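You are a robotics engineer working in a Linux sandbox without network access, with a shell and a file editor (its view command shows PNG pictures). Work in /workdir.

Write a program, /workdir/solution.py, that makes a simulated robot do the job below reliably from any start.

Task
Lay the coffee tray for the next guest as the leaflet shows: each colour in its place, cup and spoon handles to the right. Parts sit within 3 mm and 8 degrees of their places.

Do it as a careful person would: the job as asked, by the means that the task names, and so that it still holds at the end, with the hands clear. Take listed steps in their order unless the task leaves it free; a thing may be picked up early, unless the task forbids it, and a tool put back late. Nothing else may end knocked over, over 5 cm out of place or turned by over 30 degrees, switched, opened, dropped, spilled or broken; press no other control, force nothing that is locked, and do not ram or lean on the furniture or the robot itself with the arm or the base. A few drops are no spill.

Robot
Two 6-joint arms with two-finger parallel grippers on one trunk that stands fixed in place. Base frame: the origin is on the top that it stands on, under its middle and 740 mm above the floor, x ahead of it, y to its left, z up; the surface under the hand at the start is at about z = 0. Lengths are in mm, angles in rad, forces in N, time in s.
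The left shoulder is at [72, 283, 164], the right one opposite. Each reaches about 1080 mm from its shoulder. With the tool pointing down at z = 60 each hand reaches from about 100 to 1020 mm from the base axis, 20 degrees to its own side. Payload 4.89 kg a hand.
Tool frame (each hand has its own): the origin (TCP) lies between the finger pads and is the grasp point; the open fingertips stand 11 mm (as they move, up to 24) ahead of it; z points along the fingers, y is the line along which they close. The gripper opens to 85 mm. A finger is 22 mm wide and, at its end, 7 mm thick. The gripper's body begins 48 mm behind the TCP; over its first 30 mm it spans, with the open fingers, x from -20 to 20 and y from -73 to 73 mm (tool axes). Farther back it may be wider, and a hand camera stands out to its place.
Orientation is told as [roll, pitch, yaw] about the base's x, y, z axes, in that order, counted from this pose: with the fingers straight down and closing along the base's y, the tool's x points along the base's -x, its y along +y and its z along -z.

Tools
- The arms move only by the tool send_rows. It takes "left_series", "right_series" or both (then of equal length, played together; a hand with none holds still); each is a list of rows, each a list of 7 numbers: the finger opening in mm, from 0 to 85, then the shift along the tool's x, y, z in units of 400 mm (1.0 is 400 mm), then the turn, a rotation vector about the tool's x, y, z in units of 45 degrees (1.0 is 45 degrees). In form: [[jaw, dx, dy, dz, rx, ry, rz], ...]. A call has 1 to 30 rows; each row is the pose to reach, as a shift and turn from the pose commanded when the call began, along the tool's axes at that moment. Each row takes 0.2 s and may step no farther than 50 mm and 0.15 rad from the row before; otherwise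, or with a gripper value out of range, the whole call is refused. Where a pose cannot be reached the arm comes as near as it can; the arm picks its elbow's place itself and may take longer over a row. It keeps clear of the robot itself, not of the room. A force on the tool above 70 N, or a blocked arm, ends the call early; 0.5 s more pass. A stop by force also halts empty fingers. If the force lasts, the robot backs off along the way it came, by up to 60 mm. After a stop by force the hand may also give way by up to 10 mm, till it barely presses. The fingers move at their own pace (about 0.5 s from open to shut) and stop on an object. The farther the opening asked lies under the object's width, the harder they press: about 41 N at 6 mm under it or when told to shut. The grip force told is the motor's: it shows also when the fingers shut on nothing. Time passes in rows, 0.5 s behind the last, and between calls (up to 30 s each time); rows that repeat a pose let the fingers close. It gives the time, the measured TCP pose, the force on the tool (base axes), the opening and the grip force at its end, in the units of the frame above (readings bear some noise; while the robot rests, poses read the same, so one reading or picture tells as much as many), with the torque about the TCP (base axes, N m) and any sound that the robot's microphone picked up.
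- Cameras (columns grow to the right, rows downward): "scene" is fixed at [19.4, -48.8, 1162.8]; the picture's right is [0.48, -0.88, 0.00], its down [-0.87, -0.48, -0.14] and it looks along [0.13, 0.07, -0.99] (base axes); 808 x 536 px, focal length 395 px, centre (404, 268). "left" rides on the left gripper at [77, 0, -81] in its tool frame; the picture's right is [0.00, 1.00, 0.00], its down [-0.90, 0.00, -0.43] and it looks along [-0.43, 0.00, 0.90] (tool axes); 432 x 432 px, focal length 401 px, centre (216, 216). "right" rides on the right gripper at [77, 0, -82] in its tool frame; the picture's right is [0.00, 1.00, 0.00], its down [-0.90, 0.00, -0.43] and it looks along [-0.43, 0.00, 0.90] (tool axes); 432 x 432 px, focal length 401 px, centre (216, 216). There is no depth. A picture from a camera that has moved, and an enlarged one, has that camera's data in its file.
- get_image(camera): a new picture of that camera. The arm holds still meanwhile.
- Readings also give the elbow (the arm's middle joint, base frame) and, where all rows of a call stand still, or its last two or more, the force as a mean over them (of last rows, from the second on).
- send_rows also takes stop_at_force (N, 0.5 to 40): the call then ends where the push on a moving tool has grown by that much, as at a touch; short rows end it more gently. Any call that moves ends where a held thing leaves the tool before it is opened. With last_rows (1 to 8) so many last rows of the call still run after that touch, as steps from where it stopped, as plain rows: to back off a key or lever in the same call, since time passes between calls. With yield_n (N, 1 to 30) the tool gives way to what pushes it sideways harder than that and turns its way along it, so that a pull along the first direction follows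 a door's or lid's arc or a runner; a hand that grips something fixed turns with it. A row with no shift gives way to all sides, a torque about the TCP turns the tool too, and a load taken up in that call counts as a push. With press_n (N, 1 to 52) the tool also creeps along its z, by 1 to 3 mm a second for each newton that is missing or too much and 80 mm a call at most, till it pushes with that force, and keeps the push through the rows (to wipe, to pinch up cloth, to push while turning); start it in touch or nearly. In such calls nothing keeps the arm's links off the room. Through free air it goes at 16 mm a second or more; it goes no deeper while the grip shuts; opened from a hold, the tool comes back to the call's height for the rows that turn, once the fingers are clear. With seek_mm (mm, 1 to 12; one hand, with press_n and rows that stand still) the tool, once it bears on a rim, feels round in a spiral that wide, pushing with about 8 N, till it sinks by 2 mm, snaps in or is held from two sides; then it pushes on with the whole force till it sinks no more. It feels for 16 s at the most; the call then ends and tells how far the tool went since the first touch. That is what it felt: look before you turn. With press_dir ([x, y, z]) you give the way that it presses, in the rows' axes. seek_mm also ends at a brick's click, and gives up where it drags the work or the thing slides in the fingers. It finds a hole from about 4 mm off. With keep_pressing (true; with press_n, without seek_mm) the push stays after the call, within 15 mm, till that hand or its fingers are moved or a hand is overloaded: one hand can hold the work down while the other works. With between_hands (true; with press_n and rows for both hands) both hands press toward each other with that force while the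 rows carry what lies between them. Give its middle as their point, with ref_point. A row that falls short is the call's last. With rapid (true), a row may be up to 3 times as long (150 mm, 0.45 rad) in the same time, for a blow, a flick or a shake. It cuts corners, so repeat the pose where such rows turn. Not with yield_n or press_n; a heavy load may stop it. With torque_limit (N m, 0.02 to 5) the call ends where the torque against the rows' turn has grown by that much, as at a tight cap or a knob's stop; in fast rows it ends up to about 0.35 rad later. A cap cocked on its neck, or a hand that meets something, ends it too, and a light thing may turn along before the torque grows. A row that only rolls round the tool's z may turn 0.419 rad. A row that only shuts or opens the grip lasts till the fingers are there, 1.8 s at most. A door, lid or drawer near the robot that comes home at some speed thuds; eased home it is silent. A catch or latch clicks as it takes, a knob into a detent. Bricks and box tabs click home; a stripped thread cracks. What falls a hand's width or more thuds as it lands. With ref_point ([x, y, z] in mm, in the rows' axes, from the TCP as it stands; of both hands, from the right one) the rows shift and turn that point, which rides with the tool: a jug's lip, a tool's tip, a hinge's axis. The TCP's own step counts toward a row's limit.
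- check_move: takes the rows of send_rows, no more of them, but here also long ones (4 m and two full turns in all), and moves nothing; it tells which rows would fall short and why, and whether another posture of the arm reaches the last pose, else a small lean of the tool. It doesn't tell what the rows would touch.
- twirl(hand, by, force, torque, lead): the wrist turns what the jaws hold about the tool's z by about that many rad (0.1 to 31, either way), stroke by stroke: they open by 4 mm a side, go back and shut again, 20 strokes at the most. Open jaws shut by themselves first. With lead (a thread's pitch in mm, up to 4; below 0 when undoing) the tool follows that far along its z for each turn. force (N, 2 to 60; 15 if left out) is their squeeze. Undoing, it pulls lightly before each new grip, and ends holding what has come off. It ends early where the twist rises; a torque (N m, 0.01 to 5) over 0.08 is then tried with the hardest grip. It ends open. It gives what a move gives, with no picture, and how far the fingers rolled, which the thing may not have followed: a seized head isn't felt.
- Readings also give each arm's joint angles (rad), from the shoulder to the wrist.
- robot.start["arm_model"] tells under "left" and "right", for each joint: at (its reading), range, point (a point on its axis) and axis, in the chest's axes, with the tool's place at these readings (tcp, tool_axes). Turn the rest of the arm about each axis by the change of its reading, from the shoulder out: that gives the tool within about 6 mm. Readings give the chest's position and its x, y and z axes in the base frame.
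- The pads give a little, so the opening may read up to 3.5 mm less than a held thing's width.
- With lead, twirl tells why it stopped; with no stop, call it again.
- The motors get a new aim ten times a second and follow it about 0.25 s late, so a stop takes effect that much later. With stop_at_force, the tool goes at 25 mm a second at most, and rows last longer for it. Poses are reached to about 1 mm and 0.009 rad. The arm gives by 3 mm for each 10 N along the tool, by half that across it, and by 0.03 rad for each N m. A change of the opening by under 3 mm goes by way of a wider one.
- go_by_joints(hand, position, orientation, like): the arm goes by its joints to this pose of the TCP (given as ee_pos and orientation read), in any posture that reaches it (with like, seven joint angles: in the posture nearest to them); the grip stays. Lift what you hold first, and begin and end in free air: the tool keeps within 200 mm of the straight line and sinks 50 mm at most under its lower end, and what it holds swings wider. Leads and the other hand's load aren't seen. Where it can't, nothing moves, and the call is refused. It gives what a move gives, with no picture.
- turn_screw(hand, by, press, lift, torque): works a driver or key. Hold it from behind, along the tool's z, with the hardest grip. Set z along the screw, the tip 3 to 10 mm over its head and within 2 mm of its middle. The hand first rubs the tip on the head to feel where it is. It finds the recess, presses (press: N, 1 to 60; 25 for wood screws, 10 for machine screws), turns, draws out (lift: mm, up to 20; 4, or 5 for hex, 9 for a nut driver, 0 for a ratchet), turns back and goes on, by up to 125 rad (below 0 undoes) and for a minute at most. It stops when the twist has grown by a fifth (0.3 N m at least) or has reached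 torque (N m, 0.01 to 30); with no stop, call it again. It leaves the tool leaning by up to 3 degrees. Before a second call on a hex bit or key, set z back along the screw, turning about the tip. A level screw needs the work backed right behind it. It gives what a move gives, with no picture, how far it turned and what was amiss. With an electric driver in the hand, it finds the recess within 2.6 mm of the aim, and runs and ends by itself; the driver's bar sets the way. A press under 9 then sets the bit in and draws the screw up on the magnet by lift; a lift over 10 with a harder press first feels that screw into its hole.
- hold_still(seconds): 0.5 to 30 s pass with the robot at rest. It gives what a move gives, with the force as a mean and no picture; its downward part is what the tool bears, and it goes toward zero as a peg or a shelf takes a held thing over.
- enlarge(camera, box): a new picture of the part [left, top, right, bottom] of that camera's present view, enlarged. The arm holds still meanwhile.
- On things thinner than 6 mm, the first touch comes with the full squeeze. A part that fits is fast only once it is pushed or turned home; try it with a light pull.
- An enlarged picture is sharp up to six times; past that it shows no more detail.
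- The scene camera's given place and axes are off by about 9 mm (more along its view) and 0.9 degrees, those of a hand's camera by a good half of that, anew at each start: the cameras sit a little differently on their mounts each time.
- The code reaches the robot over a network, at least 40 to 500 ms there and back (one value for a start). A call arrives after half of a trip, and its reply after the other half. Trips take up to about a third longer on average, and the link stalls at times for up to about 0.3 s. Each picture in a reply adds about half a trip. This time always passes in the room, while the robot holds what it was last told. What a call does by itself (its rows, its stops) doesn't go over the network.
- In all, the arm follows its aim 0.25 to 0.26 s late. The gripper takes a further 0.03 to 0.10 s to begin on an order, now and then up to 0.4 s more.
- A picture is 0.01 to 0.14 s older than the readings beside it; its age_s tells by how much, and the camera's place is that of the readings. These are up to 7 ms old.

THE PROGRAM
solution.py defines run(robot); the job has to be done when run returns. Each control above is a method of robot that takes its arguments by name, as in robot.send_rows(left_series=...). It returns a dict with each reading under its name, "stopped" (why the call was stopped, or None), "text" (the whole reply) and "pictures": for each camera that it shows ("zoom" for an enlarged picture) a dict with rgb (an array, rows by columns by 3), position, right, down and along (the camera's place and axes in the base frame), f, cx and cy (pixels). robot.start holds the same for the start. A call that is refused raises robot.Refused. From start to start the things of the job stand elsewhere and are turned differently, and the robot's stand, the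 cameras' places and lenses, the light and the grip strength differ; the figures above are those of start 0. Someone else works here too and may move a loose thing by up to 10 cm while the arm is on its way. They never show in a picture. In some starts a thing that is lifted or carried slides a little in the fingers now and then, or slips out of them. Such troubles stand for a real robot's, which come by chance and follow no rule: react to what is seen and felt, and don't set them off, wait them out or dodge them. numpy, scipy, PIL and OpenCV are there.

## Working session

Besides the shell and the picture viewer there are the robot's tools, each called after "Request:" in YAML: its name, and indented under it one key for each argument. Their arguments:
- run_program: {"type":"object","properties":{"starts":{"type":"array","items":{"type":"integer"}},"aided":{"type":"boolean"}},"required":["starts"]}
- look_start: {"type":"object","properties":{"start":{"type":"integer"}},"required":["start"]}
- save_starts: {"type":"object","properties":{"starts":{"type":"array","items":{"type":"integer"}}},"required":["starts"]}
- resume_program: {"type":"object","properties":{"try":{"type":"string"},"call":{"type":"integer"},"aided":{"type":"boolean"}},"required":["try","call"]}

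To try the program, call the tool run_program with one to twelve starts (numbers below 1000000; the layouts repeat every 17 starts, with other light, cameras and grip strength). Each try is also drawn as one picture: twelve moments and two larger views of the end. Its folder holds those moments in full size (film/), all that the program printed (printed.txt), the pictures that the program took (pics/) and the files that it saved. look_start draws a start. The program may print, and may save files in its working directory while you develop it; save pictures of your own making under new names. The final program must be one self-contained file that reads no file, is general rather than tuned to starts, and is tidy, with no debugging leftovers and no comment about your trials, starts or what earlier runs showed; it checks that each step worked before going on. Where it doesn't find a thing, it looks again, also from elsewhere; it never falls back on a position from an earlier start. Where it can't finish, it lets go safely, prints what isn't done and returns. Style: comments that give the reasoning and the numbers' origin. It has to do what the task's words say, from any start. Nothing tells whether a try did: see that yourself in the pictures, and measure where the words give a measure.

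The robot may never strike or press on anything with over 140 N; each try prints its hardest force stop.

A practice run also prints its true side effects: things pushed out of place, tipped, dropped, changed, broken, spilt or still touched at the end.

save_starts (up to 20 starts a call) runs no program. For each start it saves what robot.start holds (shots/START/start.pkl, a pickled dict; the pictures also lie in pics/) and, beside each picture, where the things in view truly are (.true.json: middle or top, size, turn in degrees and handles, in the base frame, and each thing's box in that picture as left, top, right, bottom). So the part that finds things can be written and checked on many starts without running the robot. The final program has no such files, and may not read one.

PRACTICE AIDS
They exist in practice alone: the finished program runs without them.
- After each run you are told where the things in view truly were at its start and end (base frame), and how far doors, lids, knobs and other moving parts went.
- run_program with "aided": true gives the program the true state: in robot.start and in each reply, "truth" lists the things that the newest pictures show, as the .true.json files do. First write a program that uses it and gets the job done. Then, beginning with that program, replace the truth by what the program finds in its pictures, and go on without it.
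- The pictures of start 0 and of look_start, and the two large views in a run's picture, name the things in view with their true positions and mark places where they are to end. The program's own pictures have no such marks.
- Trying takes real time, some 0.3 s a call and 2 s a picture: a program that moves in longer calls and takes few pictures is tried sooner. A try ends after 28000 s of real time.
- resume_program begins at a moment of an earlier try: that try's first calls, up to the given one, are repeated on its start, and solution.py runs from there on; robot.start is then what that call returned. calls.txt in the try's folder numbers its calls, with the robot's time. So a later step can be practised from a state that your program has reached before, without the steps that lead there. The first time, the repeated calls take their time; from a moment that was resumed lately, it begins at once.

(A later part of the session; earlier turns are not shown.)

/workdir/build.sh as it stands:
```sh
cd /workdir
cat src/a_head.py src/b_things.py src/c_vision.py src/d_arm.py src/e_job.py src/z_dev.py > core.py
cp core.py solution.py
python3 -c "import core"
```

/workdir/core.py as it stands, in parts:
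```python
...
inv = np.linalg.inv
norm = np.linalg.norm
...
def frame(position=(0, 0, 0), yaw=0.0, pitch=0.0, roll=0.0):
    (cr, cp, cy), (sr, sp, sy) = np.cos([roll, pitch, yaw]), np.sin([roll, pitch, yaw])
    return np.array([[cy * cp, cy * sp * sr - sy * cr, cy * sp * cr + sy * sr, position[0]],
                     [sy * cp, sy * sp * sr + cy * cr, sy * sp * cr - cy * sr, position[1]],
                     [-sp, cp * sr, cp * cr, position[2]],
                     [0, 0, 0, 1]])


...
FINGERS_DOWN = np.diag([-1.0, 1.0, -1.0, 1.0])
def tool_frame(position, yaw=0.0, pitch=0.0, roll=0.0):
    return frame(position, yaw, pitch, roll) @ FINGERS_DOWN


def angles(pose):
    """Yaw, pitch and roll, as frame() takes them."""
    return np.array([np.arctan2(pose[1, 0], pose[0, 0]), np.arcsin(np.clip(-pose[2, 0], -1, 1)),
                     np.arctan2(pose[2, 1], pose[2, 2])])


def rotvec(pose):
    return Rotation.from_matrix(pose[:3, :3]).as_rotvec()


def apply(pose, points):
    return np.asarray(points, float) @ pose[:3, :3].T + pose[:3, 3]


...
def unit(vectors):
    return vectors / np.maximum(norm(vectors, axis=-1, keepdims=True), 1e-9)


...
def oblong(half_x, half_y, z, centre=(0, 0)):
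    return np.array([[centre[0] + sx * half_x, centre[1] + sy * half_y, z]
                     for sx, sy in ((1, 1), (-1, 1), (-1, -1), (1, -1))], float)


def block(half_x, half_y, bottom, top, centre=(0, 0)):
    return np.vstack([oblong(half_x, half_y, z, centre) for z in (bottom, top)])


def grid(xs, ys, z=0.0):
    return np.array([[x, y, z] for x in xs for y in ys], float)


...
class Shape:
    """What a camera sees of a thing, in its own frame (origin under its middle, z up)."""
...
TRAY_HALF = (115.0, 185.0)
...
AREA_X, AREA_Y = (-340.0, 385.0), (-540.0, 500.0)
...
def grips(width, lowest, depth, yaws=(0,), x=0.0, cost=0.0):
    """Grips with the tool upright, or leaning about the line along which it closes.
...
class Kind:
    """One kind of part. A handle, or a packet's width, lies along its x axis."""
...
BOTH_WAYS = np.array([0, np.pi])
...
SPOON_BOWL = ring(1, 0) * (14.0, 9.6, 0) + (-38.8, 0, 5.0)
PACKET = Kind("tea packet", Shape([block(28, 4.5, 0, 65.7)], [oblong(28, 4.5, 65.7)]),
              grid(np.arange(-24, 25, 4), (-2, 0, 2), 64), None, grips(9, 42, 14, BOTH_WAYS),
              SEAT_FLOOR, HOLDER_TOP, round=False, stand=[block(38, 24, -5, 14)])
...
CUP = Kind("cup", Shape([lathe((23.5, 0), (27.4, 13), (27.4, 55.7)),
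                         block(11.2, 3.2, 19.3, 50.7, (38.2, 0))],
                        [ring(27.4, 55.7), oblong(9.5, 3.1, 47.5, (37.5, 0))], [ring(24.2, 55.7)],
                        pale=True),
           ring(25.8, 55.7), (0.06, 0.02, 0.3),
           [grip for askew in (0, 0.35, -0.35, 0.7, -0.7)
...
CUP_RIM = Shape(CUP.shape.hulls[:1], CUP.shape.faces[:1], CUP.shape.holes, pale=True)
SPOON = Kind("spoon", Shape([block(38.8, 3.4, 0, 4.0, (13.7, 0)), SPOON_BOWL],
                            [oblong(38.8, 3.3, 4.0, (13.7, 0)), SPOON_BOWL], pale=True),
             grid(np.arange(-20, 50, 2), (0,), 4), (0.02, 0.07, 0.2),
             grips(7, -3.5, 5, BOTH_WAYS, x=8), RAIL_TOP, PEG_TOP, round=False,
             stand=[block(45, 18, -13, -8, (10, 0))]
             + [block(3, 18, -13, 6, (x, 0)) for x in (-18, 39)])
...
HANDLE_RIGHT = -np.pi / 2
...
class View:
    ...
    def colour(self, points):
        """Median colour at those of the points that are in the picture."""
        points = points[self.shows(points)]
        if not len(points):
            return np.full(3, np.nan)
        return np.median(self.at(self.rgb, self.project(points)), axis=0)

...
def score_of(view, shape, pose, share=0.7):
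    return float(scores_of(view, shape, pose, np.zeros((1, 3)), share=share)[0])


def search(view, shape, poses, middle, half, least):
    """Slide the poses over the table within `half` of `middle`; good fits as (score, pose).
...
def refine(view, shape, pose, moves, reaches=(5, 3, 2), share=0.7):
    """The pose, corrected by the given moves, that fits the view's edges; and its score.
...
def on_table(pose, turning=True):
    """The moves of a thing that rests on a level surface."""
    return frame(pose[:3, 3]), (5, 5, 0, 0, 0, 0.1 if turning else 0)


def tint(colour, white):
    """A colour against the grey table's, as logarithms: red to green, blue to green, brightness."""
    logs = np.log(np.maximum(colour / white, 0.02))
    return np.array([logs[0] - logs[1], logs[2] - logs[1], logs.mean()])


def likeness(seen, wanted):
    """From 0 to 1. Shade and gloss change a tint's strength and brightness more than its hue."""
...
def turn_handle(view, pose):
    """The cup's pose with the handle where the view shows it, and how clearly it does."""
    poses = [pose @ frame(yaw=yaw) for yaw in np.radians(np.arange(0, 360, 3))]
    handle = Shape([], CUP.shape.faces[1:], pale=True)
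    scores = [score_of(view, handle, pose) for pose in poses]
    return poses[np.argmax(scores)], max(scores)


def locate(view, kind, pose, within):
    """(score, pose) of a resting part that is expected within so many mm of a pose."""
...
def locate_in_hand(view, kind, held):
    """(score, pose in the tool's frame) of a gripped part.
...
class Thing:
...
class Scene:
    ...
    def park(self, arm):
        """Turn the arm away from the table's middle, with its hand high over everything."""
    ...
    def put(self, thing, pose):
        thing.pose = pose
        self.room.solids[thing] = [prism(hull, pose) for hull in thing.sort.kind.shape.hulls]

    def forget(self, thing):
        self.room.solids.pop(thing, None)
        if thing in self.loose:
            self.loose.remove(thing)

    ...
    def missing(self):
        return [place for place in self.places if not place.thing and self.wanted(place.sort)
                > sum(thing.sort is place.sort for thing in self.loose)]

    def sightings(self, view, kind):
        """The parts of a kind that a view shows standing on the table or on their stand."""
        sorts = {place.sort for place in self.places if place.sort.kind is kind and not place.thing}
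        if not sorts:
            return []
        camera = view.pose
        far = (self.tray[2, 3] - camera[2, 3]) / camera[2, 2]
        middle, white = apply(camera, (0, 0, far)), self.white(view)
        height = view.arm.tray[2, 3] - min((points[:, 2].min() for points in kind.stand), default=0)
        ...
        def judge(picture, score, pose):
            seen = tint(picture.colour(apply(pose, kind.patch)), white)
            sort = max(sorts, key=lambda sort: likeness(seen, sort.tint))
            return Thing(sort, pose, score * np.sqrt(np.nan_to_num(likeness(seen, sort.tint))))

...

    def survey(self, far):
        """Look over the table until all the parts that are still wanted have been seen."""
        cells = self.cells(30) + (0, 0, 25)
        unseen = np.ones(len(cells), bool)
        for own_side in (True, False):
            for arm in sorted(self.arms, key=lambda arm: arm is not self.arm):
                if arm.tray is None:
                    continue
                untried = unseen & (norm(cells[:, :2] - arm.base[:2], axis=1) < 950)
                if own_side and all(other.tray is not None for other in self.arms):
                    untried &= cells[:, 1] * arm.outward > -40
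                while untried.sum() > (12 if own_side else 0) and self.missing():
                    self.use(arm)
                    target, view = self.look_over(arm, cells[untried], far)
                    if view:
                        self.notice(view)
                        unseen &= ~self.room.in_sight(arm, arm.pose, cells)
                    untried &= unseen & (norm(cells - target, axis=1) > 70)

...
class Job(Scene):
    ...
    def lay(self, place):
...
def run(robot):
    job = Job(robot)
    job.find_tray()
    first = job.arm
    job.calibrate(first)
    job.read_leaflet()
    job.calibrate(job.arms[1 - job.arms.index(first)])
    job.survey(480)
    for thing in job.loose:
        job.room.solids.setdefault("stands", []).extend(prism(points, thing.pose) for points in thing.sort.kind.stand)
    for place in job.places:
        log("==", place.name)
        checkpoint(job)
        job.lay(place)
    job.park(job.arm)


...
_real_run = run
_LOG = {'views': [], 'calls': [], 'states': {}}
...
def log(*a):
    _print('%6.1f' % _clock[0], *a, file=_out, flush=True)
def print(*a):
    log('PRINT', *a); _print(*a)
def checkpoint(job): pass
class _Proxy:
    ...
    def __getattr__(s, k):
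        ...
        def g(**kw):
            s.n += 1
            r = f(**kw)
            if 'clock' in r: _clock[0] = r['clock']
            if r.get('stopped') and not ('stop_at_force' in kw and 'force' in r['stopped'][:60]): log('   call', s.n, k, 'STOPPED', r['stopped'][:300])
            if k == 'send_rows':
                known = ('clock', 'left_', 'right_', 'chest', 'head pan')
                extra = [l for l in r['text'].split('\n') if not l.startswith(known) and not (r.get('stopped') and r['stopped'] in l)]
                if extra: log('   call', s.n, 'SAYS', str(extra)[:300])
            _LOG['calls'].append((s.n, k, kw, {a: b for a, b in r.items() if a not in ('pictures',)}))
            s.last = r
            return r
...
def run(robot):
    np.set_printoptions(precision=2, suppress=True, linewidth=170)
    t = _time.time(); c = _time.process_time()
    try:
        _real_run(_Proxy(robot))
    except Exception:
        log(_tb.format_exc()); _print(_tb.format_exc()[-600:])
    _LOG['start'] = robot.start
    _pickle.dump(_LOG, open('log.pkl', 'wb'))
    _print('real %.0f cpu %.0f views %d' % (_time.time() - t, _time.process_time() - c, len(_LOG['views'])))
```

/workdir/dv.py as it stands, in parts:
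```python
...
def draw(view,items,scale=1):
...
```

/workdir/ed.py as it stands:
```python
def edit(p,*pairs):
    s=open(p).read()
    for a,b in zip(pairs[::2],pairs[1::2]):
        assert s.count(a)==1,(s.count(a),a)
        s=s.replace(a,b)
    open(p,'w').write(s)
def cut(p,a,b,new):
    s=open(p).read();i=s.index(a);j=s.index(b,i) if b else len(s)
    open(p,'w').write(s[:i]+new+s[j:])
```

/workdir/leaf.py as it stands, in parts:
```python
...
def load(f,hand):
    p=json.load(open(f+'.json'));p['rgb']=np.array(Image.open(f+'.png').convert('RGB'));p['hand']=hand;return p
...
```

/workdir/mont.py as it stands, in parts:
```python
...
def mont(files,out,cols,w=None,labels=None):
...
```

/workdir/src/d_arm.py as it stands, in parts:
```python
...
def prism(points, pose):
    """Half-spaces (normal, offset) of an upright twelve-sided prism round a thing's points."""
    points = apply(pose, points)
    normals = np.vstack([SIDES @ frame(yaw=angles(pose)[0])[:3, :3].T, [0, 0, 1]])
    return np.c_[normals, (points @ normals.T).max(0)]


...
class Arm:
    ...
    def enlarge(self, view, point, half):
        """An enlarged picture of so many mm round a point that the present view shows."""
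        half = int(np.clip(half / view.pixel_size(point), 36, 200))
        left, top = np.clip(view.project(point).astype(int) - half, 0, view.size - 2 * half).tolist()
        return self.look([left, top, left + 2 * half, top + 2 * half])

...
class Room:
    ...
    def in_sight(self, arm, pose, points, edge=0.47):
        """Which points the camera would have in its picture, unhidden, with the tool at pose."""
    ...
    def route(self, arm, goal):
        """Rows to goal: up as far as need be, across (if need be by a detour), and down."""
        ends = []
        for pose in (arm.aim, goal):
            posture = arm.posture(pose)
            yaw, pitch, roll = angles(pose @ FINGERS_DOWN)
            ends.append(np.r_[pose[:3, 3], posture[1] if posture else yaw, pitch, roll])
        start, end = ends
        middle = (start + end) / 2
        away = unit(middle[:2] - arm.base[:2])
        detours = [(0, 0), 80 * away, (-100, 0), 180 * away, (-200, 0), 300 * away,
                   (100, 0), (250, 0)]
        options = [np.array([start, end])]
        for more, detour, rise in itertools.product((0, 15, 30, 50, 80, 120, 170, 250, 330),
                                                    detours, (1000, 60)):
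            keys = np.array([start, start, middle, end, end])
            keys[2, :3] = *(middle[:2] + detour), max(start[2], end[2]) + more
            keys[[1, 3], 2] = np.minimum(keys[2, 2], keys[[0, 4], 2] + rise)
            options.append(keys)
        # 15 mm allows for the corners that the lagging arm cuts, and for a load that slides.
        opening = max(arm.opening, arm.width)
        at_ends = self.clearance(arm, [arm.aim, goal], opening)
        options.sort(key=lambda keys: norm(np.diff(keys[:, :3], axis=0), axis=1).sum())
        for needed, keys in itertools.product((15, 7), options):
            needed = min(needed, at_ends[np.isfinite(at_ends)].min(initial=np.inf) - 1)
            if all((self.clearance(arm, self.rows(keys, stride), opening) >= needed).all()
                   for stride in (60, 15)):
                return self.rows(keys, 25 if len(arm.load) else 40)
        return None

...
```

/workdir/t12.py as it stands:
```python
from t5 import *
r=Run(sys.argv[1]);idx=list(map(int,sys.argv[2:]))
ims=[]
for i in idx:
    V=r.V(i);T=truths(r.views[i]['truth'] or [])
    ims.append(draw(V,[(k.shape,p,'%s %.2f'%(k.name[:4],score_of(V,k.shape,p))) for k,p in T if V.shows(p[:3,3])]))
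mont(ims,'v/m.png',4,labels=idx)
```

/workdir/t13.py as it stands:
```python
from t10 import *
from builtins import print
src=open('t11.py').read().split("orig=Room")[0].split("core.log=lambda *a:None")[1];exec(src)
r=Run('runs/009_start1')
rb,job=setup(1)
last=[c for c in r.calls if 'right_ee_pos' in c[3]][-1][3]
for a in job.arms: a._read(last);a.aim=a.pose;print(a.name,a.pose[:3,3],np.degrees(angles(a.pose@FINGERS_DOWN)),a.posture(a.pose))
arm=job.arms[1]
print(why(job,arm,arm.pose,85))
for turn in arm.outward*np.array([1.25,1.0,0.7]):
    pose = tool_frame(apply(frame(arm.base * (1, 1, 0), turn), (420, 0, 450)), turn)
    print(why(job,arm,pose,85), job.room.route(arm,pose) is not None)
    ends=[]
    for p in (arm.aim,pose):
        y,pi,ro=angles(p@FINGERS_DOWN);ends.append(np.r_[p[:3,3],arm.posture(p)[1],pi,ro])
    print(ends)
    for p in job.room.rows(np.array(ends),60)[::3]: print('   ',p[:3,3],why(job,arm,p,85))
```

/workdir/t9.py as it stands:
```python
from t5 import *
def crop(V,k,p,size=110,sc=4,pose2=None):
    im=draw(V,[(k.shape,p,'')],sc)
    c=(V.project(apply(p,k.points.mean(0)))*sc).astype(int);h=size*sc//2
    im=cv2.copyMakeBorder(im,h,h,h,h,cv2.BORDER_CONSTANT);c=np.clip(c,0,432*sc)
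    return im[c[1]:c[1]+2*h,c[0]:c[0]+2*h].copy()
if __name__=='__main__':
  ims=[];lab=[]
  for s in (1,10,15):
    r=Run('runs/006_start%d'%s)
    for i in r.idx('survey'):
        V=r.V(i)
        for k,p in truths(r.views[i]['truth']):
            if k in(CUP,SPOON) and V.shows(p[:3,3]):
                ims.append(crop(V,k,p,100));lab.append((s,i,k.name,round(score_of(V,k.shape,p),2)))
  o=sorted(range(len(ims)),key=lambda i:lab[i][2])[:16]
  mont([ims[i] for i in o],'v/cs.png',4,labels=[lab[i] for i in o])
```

```bash
cd /workdir && python3 - <<'E'
from ed import *
edit('src/b_things.py',
'''SPOON = Kind("spoon", Shape([block(38.8, 3.4, 0, 4.0, (13.7, 0)), SPOON_BOWL],
                            [oblong(38.8, 3.3, 4.0, (13.7, 0)), SPOON_BOWL], pale=True),
             grid(np.arange(-20, 50, 2), (0,), 4), (0.02, 0.07, 0.2),
             grips(7, -3.5, 5, BOTH_WAYS, x=8), RAIL_TOP, PEG_TOP, round=False,
''','''# The camera sees the spoon's bowl only with the tool turned one way, so the other way costs more.
SPOON = Kind("spoon", Shape([block(38.8, 3.4, 0, 4.0, (13.7, 0)), SPOON_BOWL]),
             grid(np.arange(-20, 50, 2), (0,), 4), (0.05, -0.03, 0.1),
             grips(7, -3.5, 5, x=8) + grips(7, -3.5, 5, (np.pi,), x=8, cost=15),
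             RAIL_TOP, PEG_TOP, round=False,
''')
cut('src/d_arm.py','        middle = (start + end) / 2\n','        # 15 mm allows','''        middle, base = (start + end)[:2] / 2, arm.base[:2]
        away = unit(middle - base)
        detours = [[middle + aside] for aside in ((0, 0), 80 * away, (-100, 0), 180 * away, (-200, 0),
                                                  300 * away, (100, 0), (250, 0))]
        # From behind its own base the hand has to come round in an arc.
        bearings = np.linspace(*(np.arctan2(*(key[:2] - base)[::-1]) for key in ends), 5)
        detours += [base + radius * np.c_[np.cos(bearings), np.sin(bearings)] for radius in (200, 300)]
        options = [np.array([start, end])]
        for more, detour, rise in itertools.product((0, 15, 30, 50, 80, 120, 170, 250, 330),
                                                    detours, (1000, 60)):
            keys = np.vstack([start, np.linspace(start, end, len(detour) + 2), end])
            keys[2:-2, :2], keys[2:-2, 2] = detour, max(start[2], end[2]) + more
            keys[[1, -2], 2] = np.minimum(keys[2, 2], keys[[0, -1], 2] + rise)
            options.append(keys)
''')
cut('src/e_job.py','    def sightings(self','    def survey(self','''    def judge(self, view, white, kind, score, pose):
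        """The thing that a fit stands for; its quality tells how well outline and colour agree."""
        seen = tint(view.colour(apply(pose, kind.patch)), white)
        sort = max((place.sort for place in self.places if place.sort.kind is kind),
                   key=lambda sort: likeness(seen, sort.tint))
        return Thing(sort, pose, score * np.sqrt(np.nan_to_num(likeness(seen, sort.tint))))

    def sightings(self, view, white, kind):
        """The parts of a kind that a view seems to show, on the table or on their stand."""
        camera = view.pose
        far = (self.tray[2, 3] - camera[2, 3]) / camera[2, 2]
        height = view.arm.tray[2, 3] - min((points[:, 2].min() for points in kind.stand), default=0)
        poses = [frame((0, 0, height), angles(self.tray)[0] + HANDLE_RIGHT + turn)
                 for turn in ((0, -0.06, 0.06, -0.12, 0.12) if kind.stand else (0,))]
        found = []
        for score, pose in search(view, CUP_RIM if kind is CUP else kind.shape, poses,
                                  apply(camera, (0, 0, far)), (0.62 * far,) * 2, 0.33):
            x, y, _ = apply(inv(self.tray), pose[:3, 3])
            if (AREA_X[0] < x < AREA_X[1] - 15 and AREA_Y[0] < y < AREA_Y[1]
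                    and (abs(x) > TRAY_HALF[0] + 10 or abs(y) > TRAY_HALF[1] + 10)
                    and self.room.in_sight(view.arm, view.tool, apply(pose, [kind.middle]), 0.52)[0]
                    and self.judge(view, white, kind, score, pose).quality > 0.22):
                if kind is CUP:
                    pose = turn_handle(view, pose)[0]
                found.append(self.judge(view, white, kind, *refine(view, kind.shape, pose,
                                                                   on_table(pose, not kind.round), (3, 2))))
        return [thing for thing in found if thing.quality > 0.25]

    def notice(self, view):
        """Bring the list of loose parts up to date with a view of the table."""
        arm, white = view.arm, self.white(view)
        for thing in list(self.loose):
            kind = thing.sort.kind
            if (self.room.in_sight(arm, view.tool, apply(thing.pose, kind.points)).all()
                    and locate(view, kind, thing.pose, 6)[0] < 0.25):
                self.forget(thing)
        kinds = {place.sort.kind for place in self.places if not place.thing}
        found = [thing for kind in kinds for thing in self.sightings(view, white, kind)]
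        # Round things pass for each other; where sightings coincide, the best one is believed.
        for thing in sorted(found, key=lambda thing: -thing.quality):
            kind = thing.sort.kind
            same = [other for other in self.loose if norm(thing.pose[:2, 3] - other.pose[:2, 3]) < 28]
            if any(other.quality > thing.quality - 0.1 or other.sort is thing.sort for other in same):
                continue
            # From afar, any strip or blotch can look somewhat like a part; enlarged, it does not.
            if thing.quality < 0.65 or kind is SPOON:
                if not any(place.sort is thing.sort for place in self.missing()):
                    continue
                zoom = arm.enlarge(view, apply(thing.pose, kind.middle), 25 + abs(kind.points).max())
                before = thing.quality
                thing = self.judge(zoom, white, kind, *locate(zoom, kind, thing.pose, 6))
                log("   zoom", zoom.index, kind.name, round(before, 2), round(thing.quality, 2), thing.pose[:2, 3])
            if thing.quality > 0.35:
                for other in same:
                    self.forget(other)
                self.loose.append(thing)
                self.put(thing, thing.pose)
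                self.room.solids.setdefault("stands", []).extend(prism(points, thing.pose) for points in kind.stand)
                log("   seen", view.index, kind.name, round(thing.quality, 2), thing.pose[:2, 3])

''')
edit('src/e_job.py','''    for thing in job.loose:
        job.room.solids.setdefault("stands", []).extend(prism(points, thing.pose) for points in thing.sort.kind.stand)
    for place in job.places:
        log("==", place.name)
        checkpoint(job)
        job.lay(place)
    job.park(job.arm)''','''    finish(job)


def finish(job):
    for place in job.places:
        if place.thing: continue
        log("==", place.name)
        checkpoint(job)
        job.lay(place)
    job.park(job.arm)''')
edit('src/z_dev.py',"def checkpoint(job): pass",'''import io as _io, base64 as _b64
_NAMED = {k: v for k, v in list(globals().items()) if isinstance(v, (Kind, Shape)) or (isinstance(v, type) and v.__module__ == __name__)}
def checkpoint(job):
    if __name__ == 'core': return
    robot = job.arms[0].robot
    class P(_pickle.Pickler):
        def persistent_id(s, o):
            if o is robot: return 'robot'
            for k, v in _NAMED.items():
                if v is o: return k
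    f = _io.BytesIO(); P(f).dump(job); _LOG['states'][robot.n] = f.getvalue(); log('   checkpoint', robot.n)
def _restore(robot, data):
    class U(_pickle.Unpickler):
        def persistent_load(s, k): return robot if k == 'robot' else _NAMED[k]
    return U(_io.BytesIO(data)).load()
_RESUME = None''',
"if not l.startswith(known) and not","if not l.startswith(known) and 'joints allow a turn' not in l and not",
"        _real_run(_Proxy(robot))","""        p = _Proxy(robot)
        if _RESUME:
            p.n = _RESUME[0]; finish(_restore(p, _b64.b64decode(_RESUME[1])))
        else: _real_run(p)""")
open('build.sh','w').write('''cd /workdir
cat src/a_head.py src/b_things.py src/c_vision.py src/d_arm.py src/e_job.py src/z_dev.py > core.py
cp core.py solution.py
python3 -c "import core"
if [ -n "$1" ]; then python3 -c "
import pickle,base64
L=pickle.load(open('$1/log.pkl','rb'))
open('solution.py','a').write('_RESUME=(%d,%r)\\\\n'%($2,base64.b64encode(L['states'][$2])))"; fi
''')
E
sh build.sh && python3 t13.py | grep -E "True|False"
```

```text
[(296.8, 'own2', 0), (308.2, 'rod2', 40)] True
[(296.8, 'own2', 0), (299.9, 'rod2', 40)] True
[(251.7, 'wall', 39), (296.8, 'own2', 0)] True
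```

Request:
run_program:
  starts: [1]
  aided: true

```text
start 1: the program ran to its end; ended at 248 s after 112 calls; force stops 0; side effects: tea pod purple is still touched; picture: runs/010_start1/film.png
truly, at the start (base frame, mm): tea packet middle [328.0, -340.0, 38.0], turned -90.0 degrees; tea packet middle [373.0, -340.0, 38.0], turned -90.0 degrees; tea packet middle [283.0, -340.0, 38.0], turned -90.0 degrees; coffee capsule middle [347.0, -257.0, 15.0], turned -38.0 degrees; coffee capsule middle [465.0, -417.0, 15.0], turned 7.0 degrees; coffee capsule middle [219.0, -371.0, 15.0], turned -98.0 degrees; milk pot middle [209.0, -257.0, 14.0], turned -86.0 degrees; sugar pot middle [279.0, 373.0, 22.0], turned 167.0 degrees; sugar pot lid middle [12.0, 144.0, 14.0], turned 40.0 degrees; espresso cup middle [343.0, 260.0, 28.0], turned 77.0 degrees; espresso cup middle [473.0, 261.0, 28.0], turned -30.0 degrees; leaflet middle [573.0, -24.0, 133.0], turned -88.0 degrees; coffee tray middle [306.0, -10.0, 19.0], turned -90.0 degrees
truly, at the end (base frame, mm): tea packet middle [388.0, 114.0, 57.0], turned -90.0 degrees; tea packet middle [387.0, -27.0, 52.0], turned -90.0 degrees; coffee capsule middle [320.0, 129.0, 55.0], turned -8.0 degrees; coffee capsule middle [465.0, -417.0, 15.0], turned 7.0 degrees; coffee capsule middle [417.0, -299.0, 15.0], turned -156.0 degrees; coffee capsule middle [219.0, -371.0, 15.0], turned -98.0 degrees; milk pot middle [209.0, -257.0, 14.0], turned -86.0 degrees; milk pot middle [76.0, -213.0, 14.0], turned -177.0 degrees; sugar pot middle [279.0, 373.0, 22.0], turned 167.0 degrees; sugar pot lid middle [12.0, 144.0, 14.0], turned 40.0 degrees; espresso cup middle [343.0, 260.0, 28.0],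 turned 77.0 degrees; espresso cup middle [473.0, 261.0, 28.0], turned -30.0 degrees; espresso spoon middle [207.0, 263.0, 15.0], turned -90.0 degrees; coffee tray middle [306.0, -10.0, 19.0], turned -90.0 degrees; leaflet middle [573.0, -24.0, 133.0], turned -88.0 degrees; light bulb middle [228.0, 725.0, 36.0], turned -90.0 degrees

    tray = self.tray_in(view)
  File "solution.py", line 1352, in tray_in
    score = score_of(view, TRAY, tray, share=0.03)
  File "solution.py", line 417, in score_of
    return float(scores_of(view, shape, pose, np.zeros((1, 3)), share=share)[0])
                 ~~~~~~~~~^^^^^^^^^^^^^^^^^^^^^^^^^^^^^^^^^^^^^^^^^^^^^^^^^^
  File "solution.py", line 411, in scores_of
    weights = ((normals @ normals.T) ** 16).sum(1) ** -0.5
                ~~~~~~~~^~~~~~~~~~~
numpy._core._exceptions._ArrayMemoryError: Unable to allocate 7.79 GiB for an array with shape (32338, 32338) and data type float64

real 250 cpu 51 views 40
```

```bash
cd /workdir && cut -c1-200 runs/010_start1/dev.txt | head -100; python3 t12.py runs/010_start1 28 29 30 31 32 33 34 35 36 37 38 39
```

```text
  11.7 tray 0.78 [306.63  -3.54   0.  ]
  42.5 right 6 0.89 [306.67  -9.55   0.82] 0.001 [-2.42 -0.96  1.1 ] [-1.45 -5.7   0.9 ]
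  46.2 leaflet 0.97 0.96 [573.94 -24.42   0.  ]
  46.2 tea packet [ 0.38 -1.48 -0.06]
  46.2 tea packet [-0.76 -0.94 -0.6 ]
  46.2 tea packet [ 1.65 -0.16 -0.7 ]
  46.2 capsule [ 0.75  1.01 -0.44]
  46.2 capsule [-0.58  0.57 -0.4 ]
  46.2 capsule [ 0.94 -1.04 -0.47]
  46.2 capsule [ 0.23  0.01 -1.24]
  78.5 left 6 0.83 [306.48  -9.21  -0.04] 0.0003 [-0.81 -1.99  4.89] [ 8.05  6.94 -7.22]
  82.6    zoom 16 cup 0.59 0.64 [463.38 266.74]
  82.6    seen 15 cup 0.64 [463.38 266.74]
  82.6    zoom 17 cup 0.58 0.59 [340.64 248.79]
  82.6    seen 15 cup 0.59 [340.64 248.79]
  82.6    zoom 18 spoon 0.45 0.47 [243.88 261.48]
  82.6    seen 15 spoon 0.47 [243.88 261.48]
  82.6    zoom 19 spoon 0.43 0.51 [207.68 261.54]
  82.6    seen 15 spoon 0.51 [207.68 261.54]
  82.6    zoom 20 sugar pot 0.38 0.62 [278.97 372.82]
  82.6    seen 15 sugar pot 0.62 [278.97 372.82]
  94.1    seen 21 lid 0.77 [ 12.54 143.82]
 113.7    seen 23 milk pot 0.68 [  76.12 -212.88]
 127.0    seen 24 capsule 0.84 [ 347.89 -257.94]
 127.0    seen 24 capsule 0.79 [ 465.91 -417.65]
 127.0    seen 24 tea packet 0.73 [ 327.72 -341.4 ]
 127.0    seen 24 milk pot 0.7 [ 209.22 -257.95]
 127.0    zoom 25 tea packet 0.61 0.48 [ 283.09 -341.27]
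 127.0    seen 24 tea packet 0.48 [ 283.09 -341.27]
 127.0    zoom 26 tea packet 0.49 0.49 [ 372.84 -341.17]
 127.0    seen 24 tea packet 0.49 [ 372.84 -341.17]
 127.0    zoom 27 capsule 0.42 0.45 [ 418.03 -300.01]
 127.0    seen 24 capsule 0.45 [ 418.03 -300.01]
 127.0    zoom 28 capsule 0.33 0.48 [ 219.36 -371.58]
 127.0    seen 24 capsule 0.48 [ 219.36 -371.58]
 127.0 == tea packet 1
 127.0    checkpoint 53
 127.0 plan right 1.3 (array([90., -0.,  0.]), array([90., -0.,  0.]))
 138.5   close 29 0.63 0.45 [ 328.27 -338.86    5.82] [0.56 2.54] -90.0
 143.7   grip 8.8 [0.64 0.18 1.32]
 150.2   held 30 0.73 [ 3.14 -0.64  3.3 ] [ 0. 12.  0.] 8.8
 150.2   tray 0.66 [-0.01  0.07]
 158.5   over [ 0.17  0.18 30.57] [ 0.06  0.06 30.2 ]
 160.7   down True [-0.13 -0.52 23.47]
 164.8    call 67 send_rows STOPPED stopped in row 3 (right hand): it sank and bears again, or is held from two sides; the commanded pose is now the measured one
 164.8    call 67 SAYS ['the right tool went since the first touch: [0.4, 1.7, -6.6]']
 164.8   seek [ 0.37  1.58 11.37]
 168.3   laid 31 0.73 [-0.56  6.14] 0.5
 168.3 NOT IN PLACE
 168.3 == tea packet 2
 168.3    checkpoint 70
 168.3 plan right 1.4 (array([90., -0.,  0.]), array([90., -0.,  0.]))
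 173.5   close 32 0.69 0.46 [ 373.32 -341.82    5.82] [ 0.48 -0.64] -89.7
 178.8   grip 9.2 [-0.71 -0.18 -2.28]
 184.9   held 33 0.64 [-2.78 -0.57  2.36] [ 0. -0.  0.] 8.8
 184.9   tray 0.6 [-0.2  -0.15]
 190.4   over [ 0.93 -0.41 29.34] [ 0.27 -0.12 29.81]
 192.2   down True [ 1.43 -0.91 25.04]
 198.6    call 84 send_rows STOPPED stopped in row 3 (right hand): it sank and bears again, or is held from two sides; the commanded pose is now the measured one
 198.6    call 84 SAYS ['the right tool went since the first touch: [0.0, 1.3, -17.6]']
 198.6   seek [1.23 0.29 7.24]
 202.1   laid 34 0.7 [-0.68  5.37] -0.0
 202.1 NOT IN PLACE
 202.1 == tea packet 3
 202.1    checkpoint 87
 202.1 plan right 1.4 (array([90., -0.,  0.]), array([90., -0.,  0.]))
 206.9   close 35 0.67 0.6 [ 283.44 -342.12    5.82] [ 0.35 -0.85] -90.1
 212.2   grip 9.2 [ 1.68  0.14 -0.78]
 217.8   held 36 0.7 [-2.76 -0.17  2.52] [-0.   0.6  0. ] 9.0
 217.8   tray 0.47 [-0.08 -0.34]
 222.3   over [-0.63 -0.   31.23] [-0.18 -0.   30.35]
 226.6   down True [-1.63  0.2   9.63]
 230.1   laid 37 0.73 [-1.19  5.78] -0.1
 230.1 NOT IN PLACE
 230.1 == capsule 1
 230.1    checkpoint 103
 230.1 plan right 0.1 (array([30., -0.,  0.]), array([60., -0.,  0.]))
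 236.2   close 38 0.89 0.8 [ 347.59 -257.51    0.82] [-0.3   0.43] -90.0
 241.5   grip 27.7 [-0.23  0.57  0.7 ]
 247.5   held 39 0.79 [-0.16 -0.26  1.26] [-0.  -0.4 -0. ] 27.7
 247.5 Traceback (most recent call last):
  File "solution.py", line 1522, in run
    else: _real_run(p)
          ~~~~~~~~~^^^
  File "solution.py", line 1451, in run
    finish(job)
    ~~~~~~^^^^^
  File "solution.py", line 1459, in finish
    job.lay(place)
    ~~~~~~~^^^^^^^
  File "solution.py", line 1430, in lay
    laid = self.insert(place, held, spin, grip)
  File "solution.py", line 1371, in insert
    tray = self.tray_in(view)
  File "solution.py", line 1352, in tray_in
    score = score_of(view, TRAY, tray, share=0.03)
  File "solution.py", line 417, in score_of
    return float(scores_of(view, shape, pose, np.zeros((1, 3)), share=share)[0])
                 ~~~~~~~~~^^^^^^^^^^^^^^^^^^^^^^^^^^^^^^^^^^^^^^^^^^^^^^^^^^
  File "solution.py", line 411, in scores_of
```

View /workdir/v/m.png

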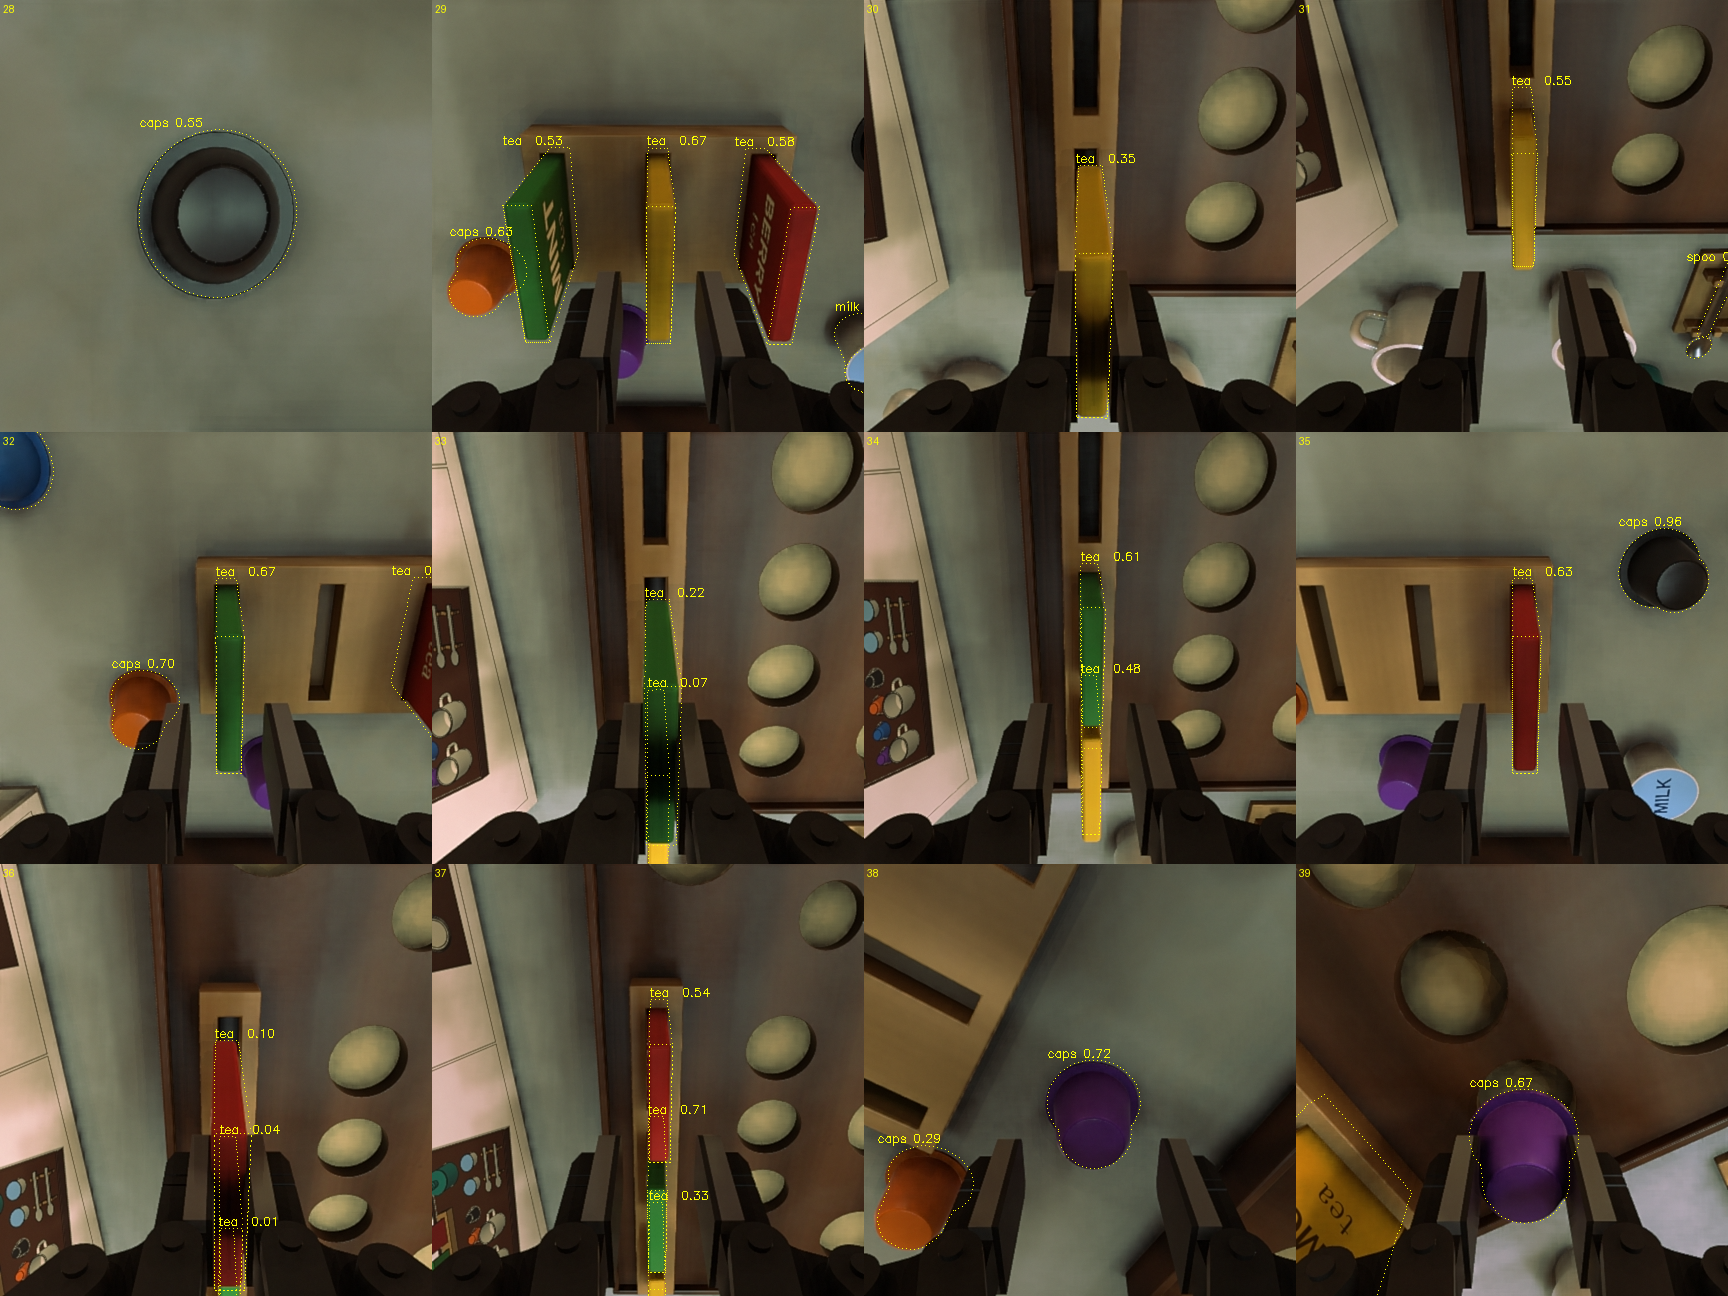

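```bash
cd /workdir && cat > t16.py <<'E'
from t9 import *
from builtins import print
r=Run(sys.argv[1]);a,b=map(int,sys.argv[2:4]);prev={}
def P(x,n):
    ro,p,y=x[n+'_orientation'];return tool_frame(x[n+'_ee_pos'],y,p,ro)
for n,k,kw,x in r.calls:
    if k!='send_rows':
        if a<=n<=b: print(n,k)
        continue
    arm='left' if 'left_series' in kw else 'right';row=np.array(kw[arm+'_series'][-1]);now=P(x,arm)
    st=np.eye(4);st[:3,3]=row[1:4]*400;st[:3,:3]=Rotation.from_rotvec(row[4:]*np.pi/4).as_matrix()
    if a<=n<=b and arm in prev:
        exp=prev[arm]@st
        print(n,arm[0],'%.1f'%x['clock'],len(kw[arm+'_series']),{q:v for q,v in kw.items() if 'series' not in q and q!='press_dir'},'step',st[:3,3],'at',now[:3,3],np.degrees(angles(now@FINGERS_DOWN)).round(1),'miss',(now-exp)[:3,3],'w%.1f'%x[arm+'_grip_width'],'F',np.array(x[arm+'_wrist_force']),(x['stopped'] or '')[:30])
    prev[arm]=now
E
python3 t16.py runs/010_start1 54 112
```

```text
54 r 137.1 15 {} step [-63.13  55.79 265.56] at [ 325.6 -341.4  114.2] [90.1 -0.   0.1] miss [-2.12 -0.   -1.92] w23.3 F [-0.5  0.4  0.1] 
55 r 138.5 3 {'stop_at_force': 3} step [ 0.   -2.13 10.08] at [ 328.4 -341.5  105. ] [90.5 -0.   0. ] miss [ 0.69 -0.1   0.89] w23.3 F [ 0.1 -0.8 -0.2] 
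56 get_image
57 r 140.2 2 {} step [-2.6  -0.2   4.49] at [ 328.6 -338.6  100.2] [90.1 -0.1 -0.2] miss [ 0.03  0.3  -0.31] w23.3 F [ 0.5  0.5 -0.6] 
58 r 142.3 7 {'stop_at_force': 3} step [ 0.12  0.17 27.73] at [ 328.2 -339.5   71.1] [90.1 -0.1 -0.2] miss [-0.35 -0.84 -1.37] w23.3 F [ 0.7 -0.3  0. ] 
59 r 143.7 2 {} step [0. 0. 0.] at [ 328.1 -339.5   71.1] [90.1 -0.1 -0.2] miss [-0.1  0.   0. ] w8.8 F [ 0.7  0.2 -0.4] 
60 r 145.4 5 {} step [ -0.05  -0.1  -36.  ] at [ 327.  -338.6  110.1] [90.1 -0.2 -0.2] miss [-1.05  0.92  3.  ] w8.8 F [ 0.3  0.7 -0.6] 
61 r 150.2 20 {} step [-455.61  -61.86  -13.63] at [386.6 119.  121.5] [90.1  0.1 -0.1] miss [-1.65  1.96 -3.84] w8.8 F [ 0.9 -0.6 -0.1] 
62 get_image
63 r 156.2 4 {} step [13.17 -1.29  5.6 ] at [390.5 104.1 116.3] [ 90.1 -12.    0.3] miss [ 2.57 -1.72  0.37] w8.8 F [-0.6  0.1  0.7] 
64 r 157.4 2 {} step [-0.57  2.53  5.63] at [387.7 106.7 110.5] [ 90.1 -12.    0.2] miss [-0.23  0.88 -0.43] w8.8 F [-0.3  0.4  0.6] 
65 r 158.5 2 {} step [ 1.03 -0.13  2.62] at [388.1 106.  108.5] [ 89.6 -11.6  -0.1] miss [ 0.28 -0.24  0.78] w8.8 F [-0.5  0.  -0.3] 
66 r 160.7 23 {'stop_at_force': 3} step [ 6.87  0.08 32.48] at [387.8 105.3 101.4] [ 89.6 -11.7  -0.1] miss [-0.28 -0.49 26.1 ] w8.8 F [ 0.7  1.3 -0.2] stopped in row 7 (right hand):
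67 r 164.8 3 {'press_n': 5, 'seek_mm': 3} step [0. 0. 0.] at [388.3 107.4  89.3] [ 89.7 -12.   -0.1] miss [  0.5   2.1 -12.1] w8.8 F [0.  0.8 0.1] stopped in row 3 (right hand):
68 r 166.2 2 {} step [0. 0. 0.] at [388.2 107.4  89.3] [ 89.7 -12.   -0.1] miss [-0.1  0.   0. ] w22.8 F [-0.4 -0.7 -0.3] 
69 r 168.3 7 {} step [-12.45  -0.12 -58.69] at [388.7 108.6 149. ] [ 89.7 -12.   -0.1] miss [ 0.5  1.2 -0.3] w22.8 F [0.2 0.1 0.5] 
70 get_image
71 r 172.1 13 {} step [446.78  13.09 -61.15] at [ 371.  -343.8  113.7] [89.9 -0.  -0.1] miss [-1.88 -2.75 -2.39] w22.8 F [-0.6 -0.7 -0.3] 
72 r 173.5 3 {'stop_at_force': 3} step [-2.63 -1.81  9.58] at [ 373.9 -341.4  105.3] [89.9  0.1 -0.1] miss [ 1.06 -0.23  1.18] w22.8 F [-0.4  0.7 -0.3] 
73 get_image
74 r 175.1 2 {} step [0.51 0.11 4.65] at [ 374.8 -340.8  101.1] [90.4 -0.4  0.2] miss [1.   1.12 0.45] w22.8 F [-0.3  0.1  0. ] 
75 r 177.4 8 {'stop_at_force': 3} step [ 0.45  0.53 28.07] at [ 373.6 -341.2   74.6] [90.4  0.1 -0.1] miss [-0.59 -0.14  1.57] w22.8 F [0.1 0.  0.3] 
76 r 178.8 2 {} step [0. 0. 0.] at [ 373.5 -341.1   74.7] [90.4  0.1 -0.1] miss [-0.1  0.1  0.1] w9.2 F [-0.9  0.8  0.8] 
77 r 180.5 5 {} step [  0.05  -0.02 -36.  ] at [ 373.4 -340.2  110.5] [90.4  0.1 -0.1] miss [-0.09  0.88 -0.2 ] w9.2 F [ 0.1  0.8 -0.5] 
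78 r 184.9 18 {} step [-386.56  -17.96  -18.53] at [388.2  46.4 128.4] [89.8 -0.   0.3] miss [-0.36 -0.11  0.12] w8.8 F [ 0.6 -0.6  0.3] 
79 get_image
80 r 188.1 3 {} step [3.09 0.28 8.84] at [388.9  43.9 119.3] [90.4 -0.3 -0.1] miss [ 1.03  0.59 -0.26] w8.8 F [0.9 0.9 0.1] 
81 r 189.2 2 {} step [0.33 0.57 4.85] at [388.1  43.6 115.6] [90.   0.1  0. ] miss [-0.24  0.01  1.16] w8.8 F [-0.2 -0.4  0.5] 
82 r 190.4 2 {} step [0.1  0.09 3.39] at [388.8  42.9 110.9] [90.   0.1  0. ] miss [ 0.79 -0.59 -1.31] w8.8 F [-0.3  0.1 -0.2] 
83 r 192.2 22 {'stop_at_force': 3} step [-0.15  0.27 32.81] at [389.3  42.4 106.6] [90.   0.2  0. ] miss [ 0.77 -0.58 28.51] w8.8 F [-0.8 -0.4  0.9] stopped in row 6 (right hand):
84 r 198.6 3 {'press_n': 5, 'seek_mm': 3} step [0. 0. 0.] at [389.1  43.6  88.8] [90.1 -0.5  0.7] miss [ -0.2   1.2 -17.8] w8.8 F [ 0.9 -0.9  0.3] stopped in row 3 (right hand):
85 r 199.9 2 {} step [ 0. -0.  0.] at [389.1  43.6  88.8] [90.1 -0.5  0.6] miss [-0.  0.  0.] w23.0 F [0.2 0.1 0. ] 
86 r 202.1 7 {} step [ -0.54   0.72 -59.99] at [390.4  42.3 148.6] [90.1 -0.5  0.6] miss [ 1.42 -1.3  -0.2 ] w23.0 F [ 0.  -0.2 -0.1] 
87 get_image
88 r 205.6 11 {} step [383.74 107.72  30.15] at [ 280.9 -338.1  114.9] [90.1 -0.1  0.2] miss [-2.33  3.3  -1.18] w23.0 F [0.6 0.  0.1] 
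89 r 206.9 3 {'stop_at_force': 3} step [ 3.19 -2.22 10.77] at [ 284.1 -341.2  105.8] [90.1 -0.   0.3] miss [1.01 0.07 1.68] w23.0 F [ 0.  -0.6 -0.2] 
90 get_image
91 r 208.5 2 {} step [0.89 0.21 4.95] at [ 284.  -343.2  101.1] [89.8  0.1 -0.2] miss [ 0.13 -1.11  0.25] w23.0 F [ 0.  -0.1  0. ] 
92 r 210.9 8 {'stop_at_force': 3} step [-0.44  0.26 28.07] at [ 283.1 -343.5   73. ] [89.8  0.1 -0.2] miss [-0.76 -0.68 -0.02] w23.0 F [-0.2  0.2 -0.2] 
93 r 212.2 2 {} step [ 0. -0.  0.] at [ 283.3 -343.8   73.2] [89.8  0.1 -0.2] miss [ 0.2 -0.3  0.2] w9.2 F [-0.1  0.  -0.7] 
94 r 214.0 5 {} step [  0.05  -0.1  -36.  ] at [ 283.1 -344.1  109. ] [89.8  0.1 -0.2] miss [-0.15 -0.32 -0.2 ] w9.0 F [-0.6 -0.3  0.2] 
95 r 217.8 15 {} step [-316.07 -104.48  -17.94] at [390.6 -27.4 123.5] [90.2 -0.   0.2] miss [ 1.89  0.99 -3.23] w9.0 F [ 1.5 -0.4 -0.8] 
96 get_image
97 r 220.0 2 {} step [4.59 2.16 5.34] at [387.8 -31.6 119. ] [89.9 -0.5 -0.1] miss [-0.63  0.4   0.83] w9.0 F [0.4 0.4 1.5] 
98 r 221.1 2 {} step [ 0.26 -0.33  5.44] at [387.7 -33.1 113.7] [89.9 -0.5  0. ] miss [-0.44 -1.29  0.14] w9.0 F [-0.5  0.2  0. ] 
99 r 222.3 2 {} step [-0.38 -0.27  3.2 ] at [387.8 -32.  111.4] [89.9 -0.5  0. ] miss [-0.17  0.69  0.9 ] w9.0 F [0.6 0.7 0.5] 
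100 r 226.6 23 {'stop_at_force': 3} step [ 0.33 -0.18 33.35] at [386.8 -31.8  89.8] [90.  -0.8 -0.3] miss [-1.18  0.23 11.75] w9.0 F [-0.2  1.3 -0.8] stopped in row 18 (right hand)
101 r 227.9 2 {} step [0. 0. 0.] at [386.8 -31.7  89.9] [90.  -0.7 -0.3] miss [0.  0.1 0.1] w22.7 F [ 0.5 -0.4 -0.7] 
102 r 230.1 7 {} step [ -0.84  -0.3  -59.99] at [388.  -32.4 149.7] [90.  -0.7 -0.3] miss [ 1.2  -0.82 -0.2 ] w22.7 F [-0.1 -0.2  0.8] 
103 get_image
104 r 233.4 10 {} step [226.07  40.23  37.87] at [ 348.1 -257.8  110. ] [30.1  0.2  0.3] miss [0.1  0.21 1.09] w42.3 F [-0.2  0.7  0.2] 
105 r 236.2 10 {'stop_at_force': 3} step [ 0.06 -0.26 48.69] at [ 347.4 -258.4   60.4] [30.2 -0.2 -0.2] miss [-0.49 -0.46 -0.91] w42.3 F [-0.6 -0.3 -0.6] 
106 get_image
107 r 237.7 2 {} step [-0.51  0.66  3.22] at [ 347.1 -257.    56.8] [29.7 -0.1 -0.2] miss [-0.43  0.57 -0.38] w42.3 F [-0.2 -0.3 -0.7] 
108 r 239.7 6 {'stop_at_force': 3} step [-0.07 -0.28 21.36] at [ 347.5 -256.9   34.9] [30.2 -0.  -0.1] miss [ 0.14  0.37 -0.54] w42.3 F [ 0.4 -0.7  0.2] 
109 r 241.5 2 {} step [ 0.  0. -0.] at [ 347.5 -256.9   35. ] [30.2 -0.  -0.1] miss [0.  0.  0.1] w27.7 F [0.8 0.3 0.9] 
110 r 243.1 4 {} step [ -0.    -0.03 -22.  ] at [ 348.4 -256.6   58.8] [30.2 -0.  -0.1] miss [0.91 0.28 1.8 ] w27.7 F [-0.3  0.2 -0.3] 
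111 r 247.5 18 {} step [-168.76  348.88  -17.38] at [320.3 129.7  75.7] [59.8 -0.   0.1] miss [ 1.52 -0.15  0.22] w27.7 F [-0.2 -0.3  0.4] 
112 get_image
```

```bash
cd /workdir && cat > t17.py <<'E'
from t9 import *
from builtins import print
r=Run('runs/010_start1')
def P(x,n):
    ro,p,y=x[n+'_orientation'];return tool_frame(x[n+'_ee_pos'],y,p,ro)
C={c[0]:c[3] for c in r.calls}
ims=[]
for i,call,x,sl in ((30,59,328,0),(33,76,373,0),(36,93,283,0)):
    V=r.V(i);held=inv(P(C[call],'right'))@frame((x,-340,5),-np.pi/2);held[1,3]=0
    sc,seen=locate_in_hand(V,PACKET,held)
    print(sc,(seen-held)[:3,3],np.degrees(rotvec(seen@inv(held))),score_of(V,PACKET.shape,V.tool@held,.4))
    for h in (held,seen): ims.append(draw(V,[(PACKET.shape,V.tool@h,'')],3)[300:,520:800])
mont(ims,'v/m.png',6)
E
python3 t17.py
```

```text
0.7323697451999345 [-1.05 -0.54  1.94] [0.   0.08 0.  ] 0.463256829898509
0.6441364851286085 [-0.29 -0.49  2.5 ] [0.   3.83 0.  ] 0.3513039425718592
0.7028551091975631 [-1.46 -0.03  1.93] [-0.   -0.58 -0.  ] 0.45538180533031974
```

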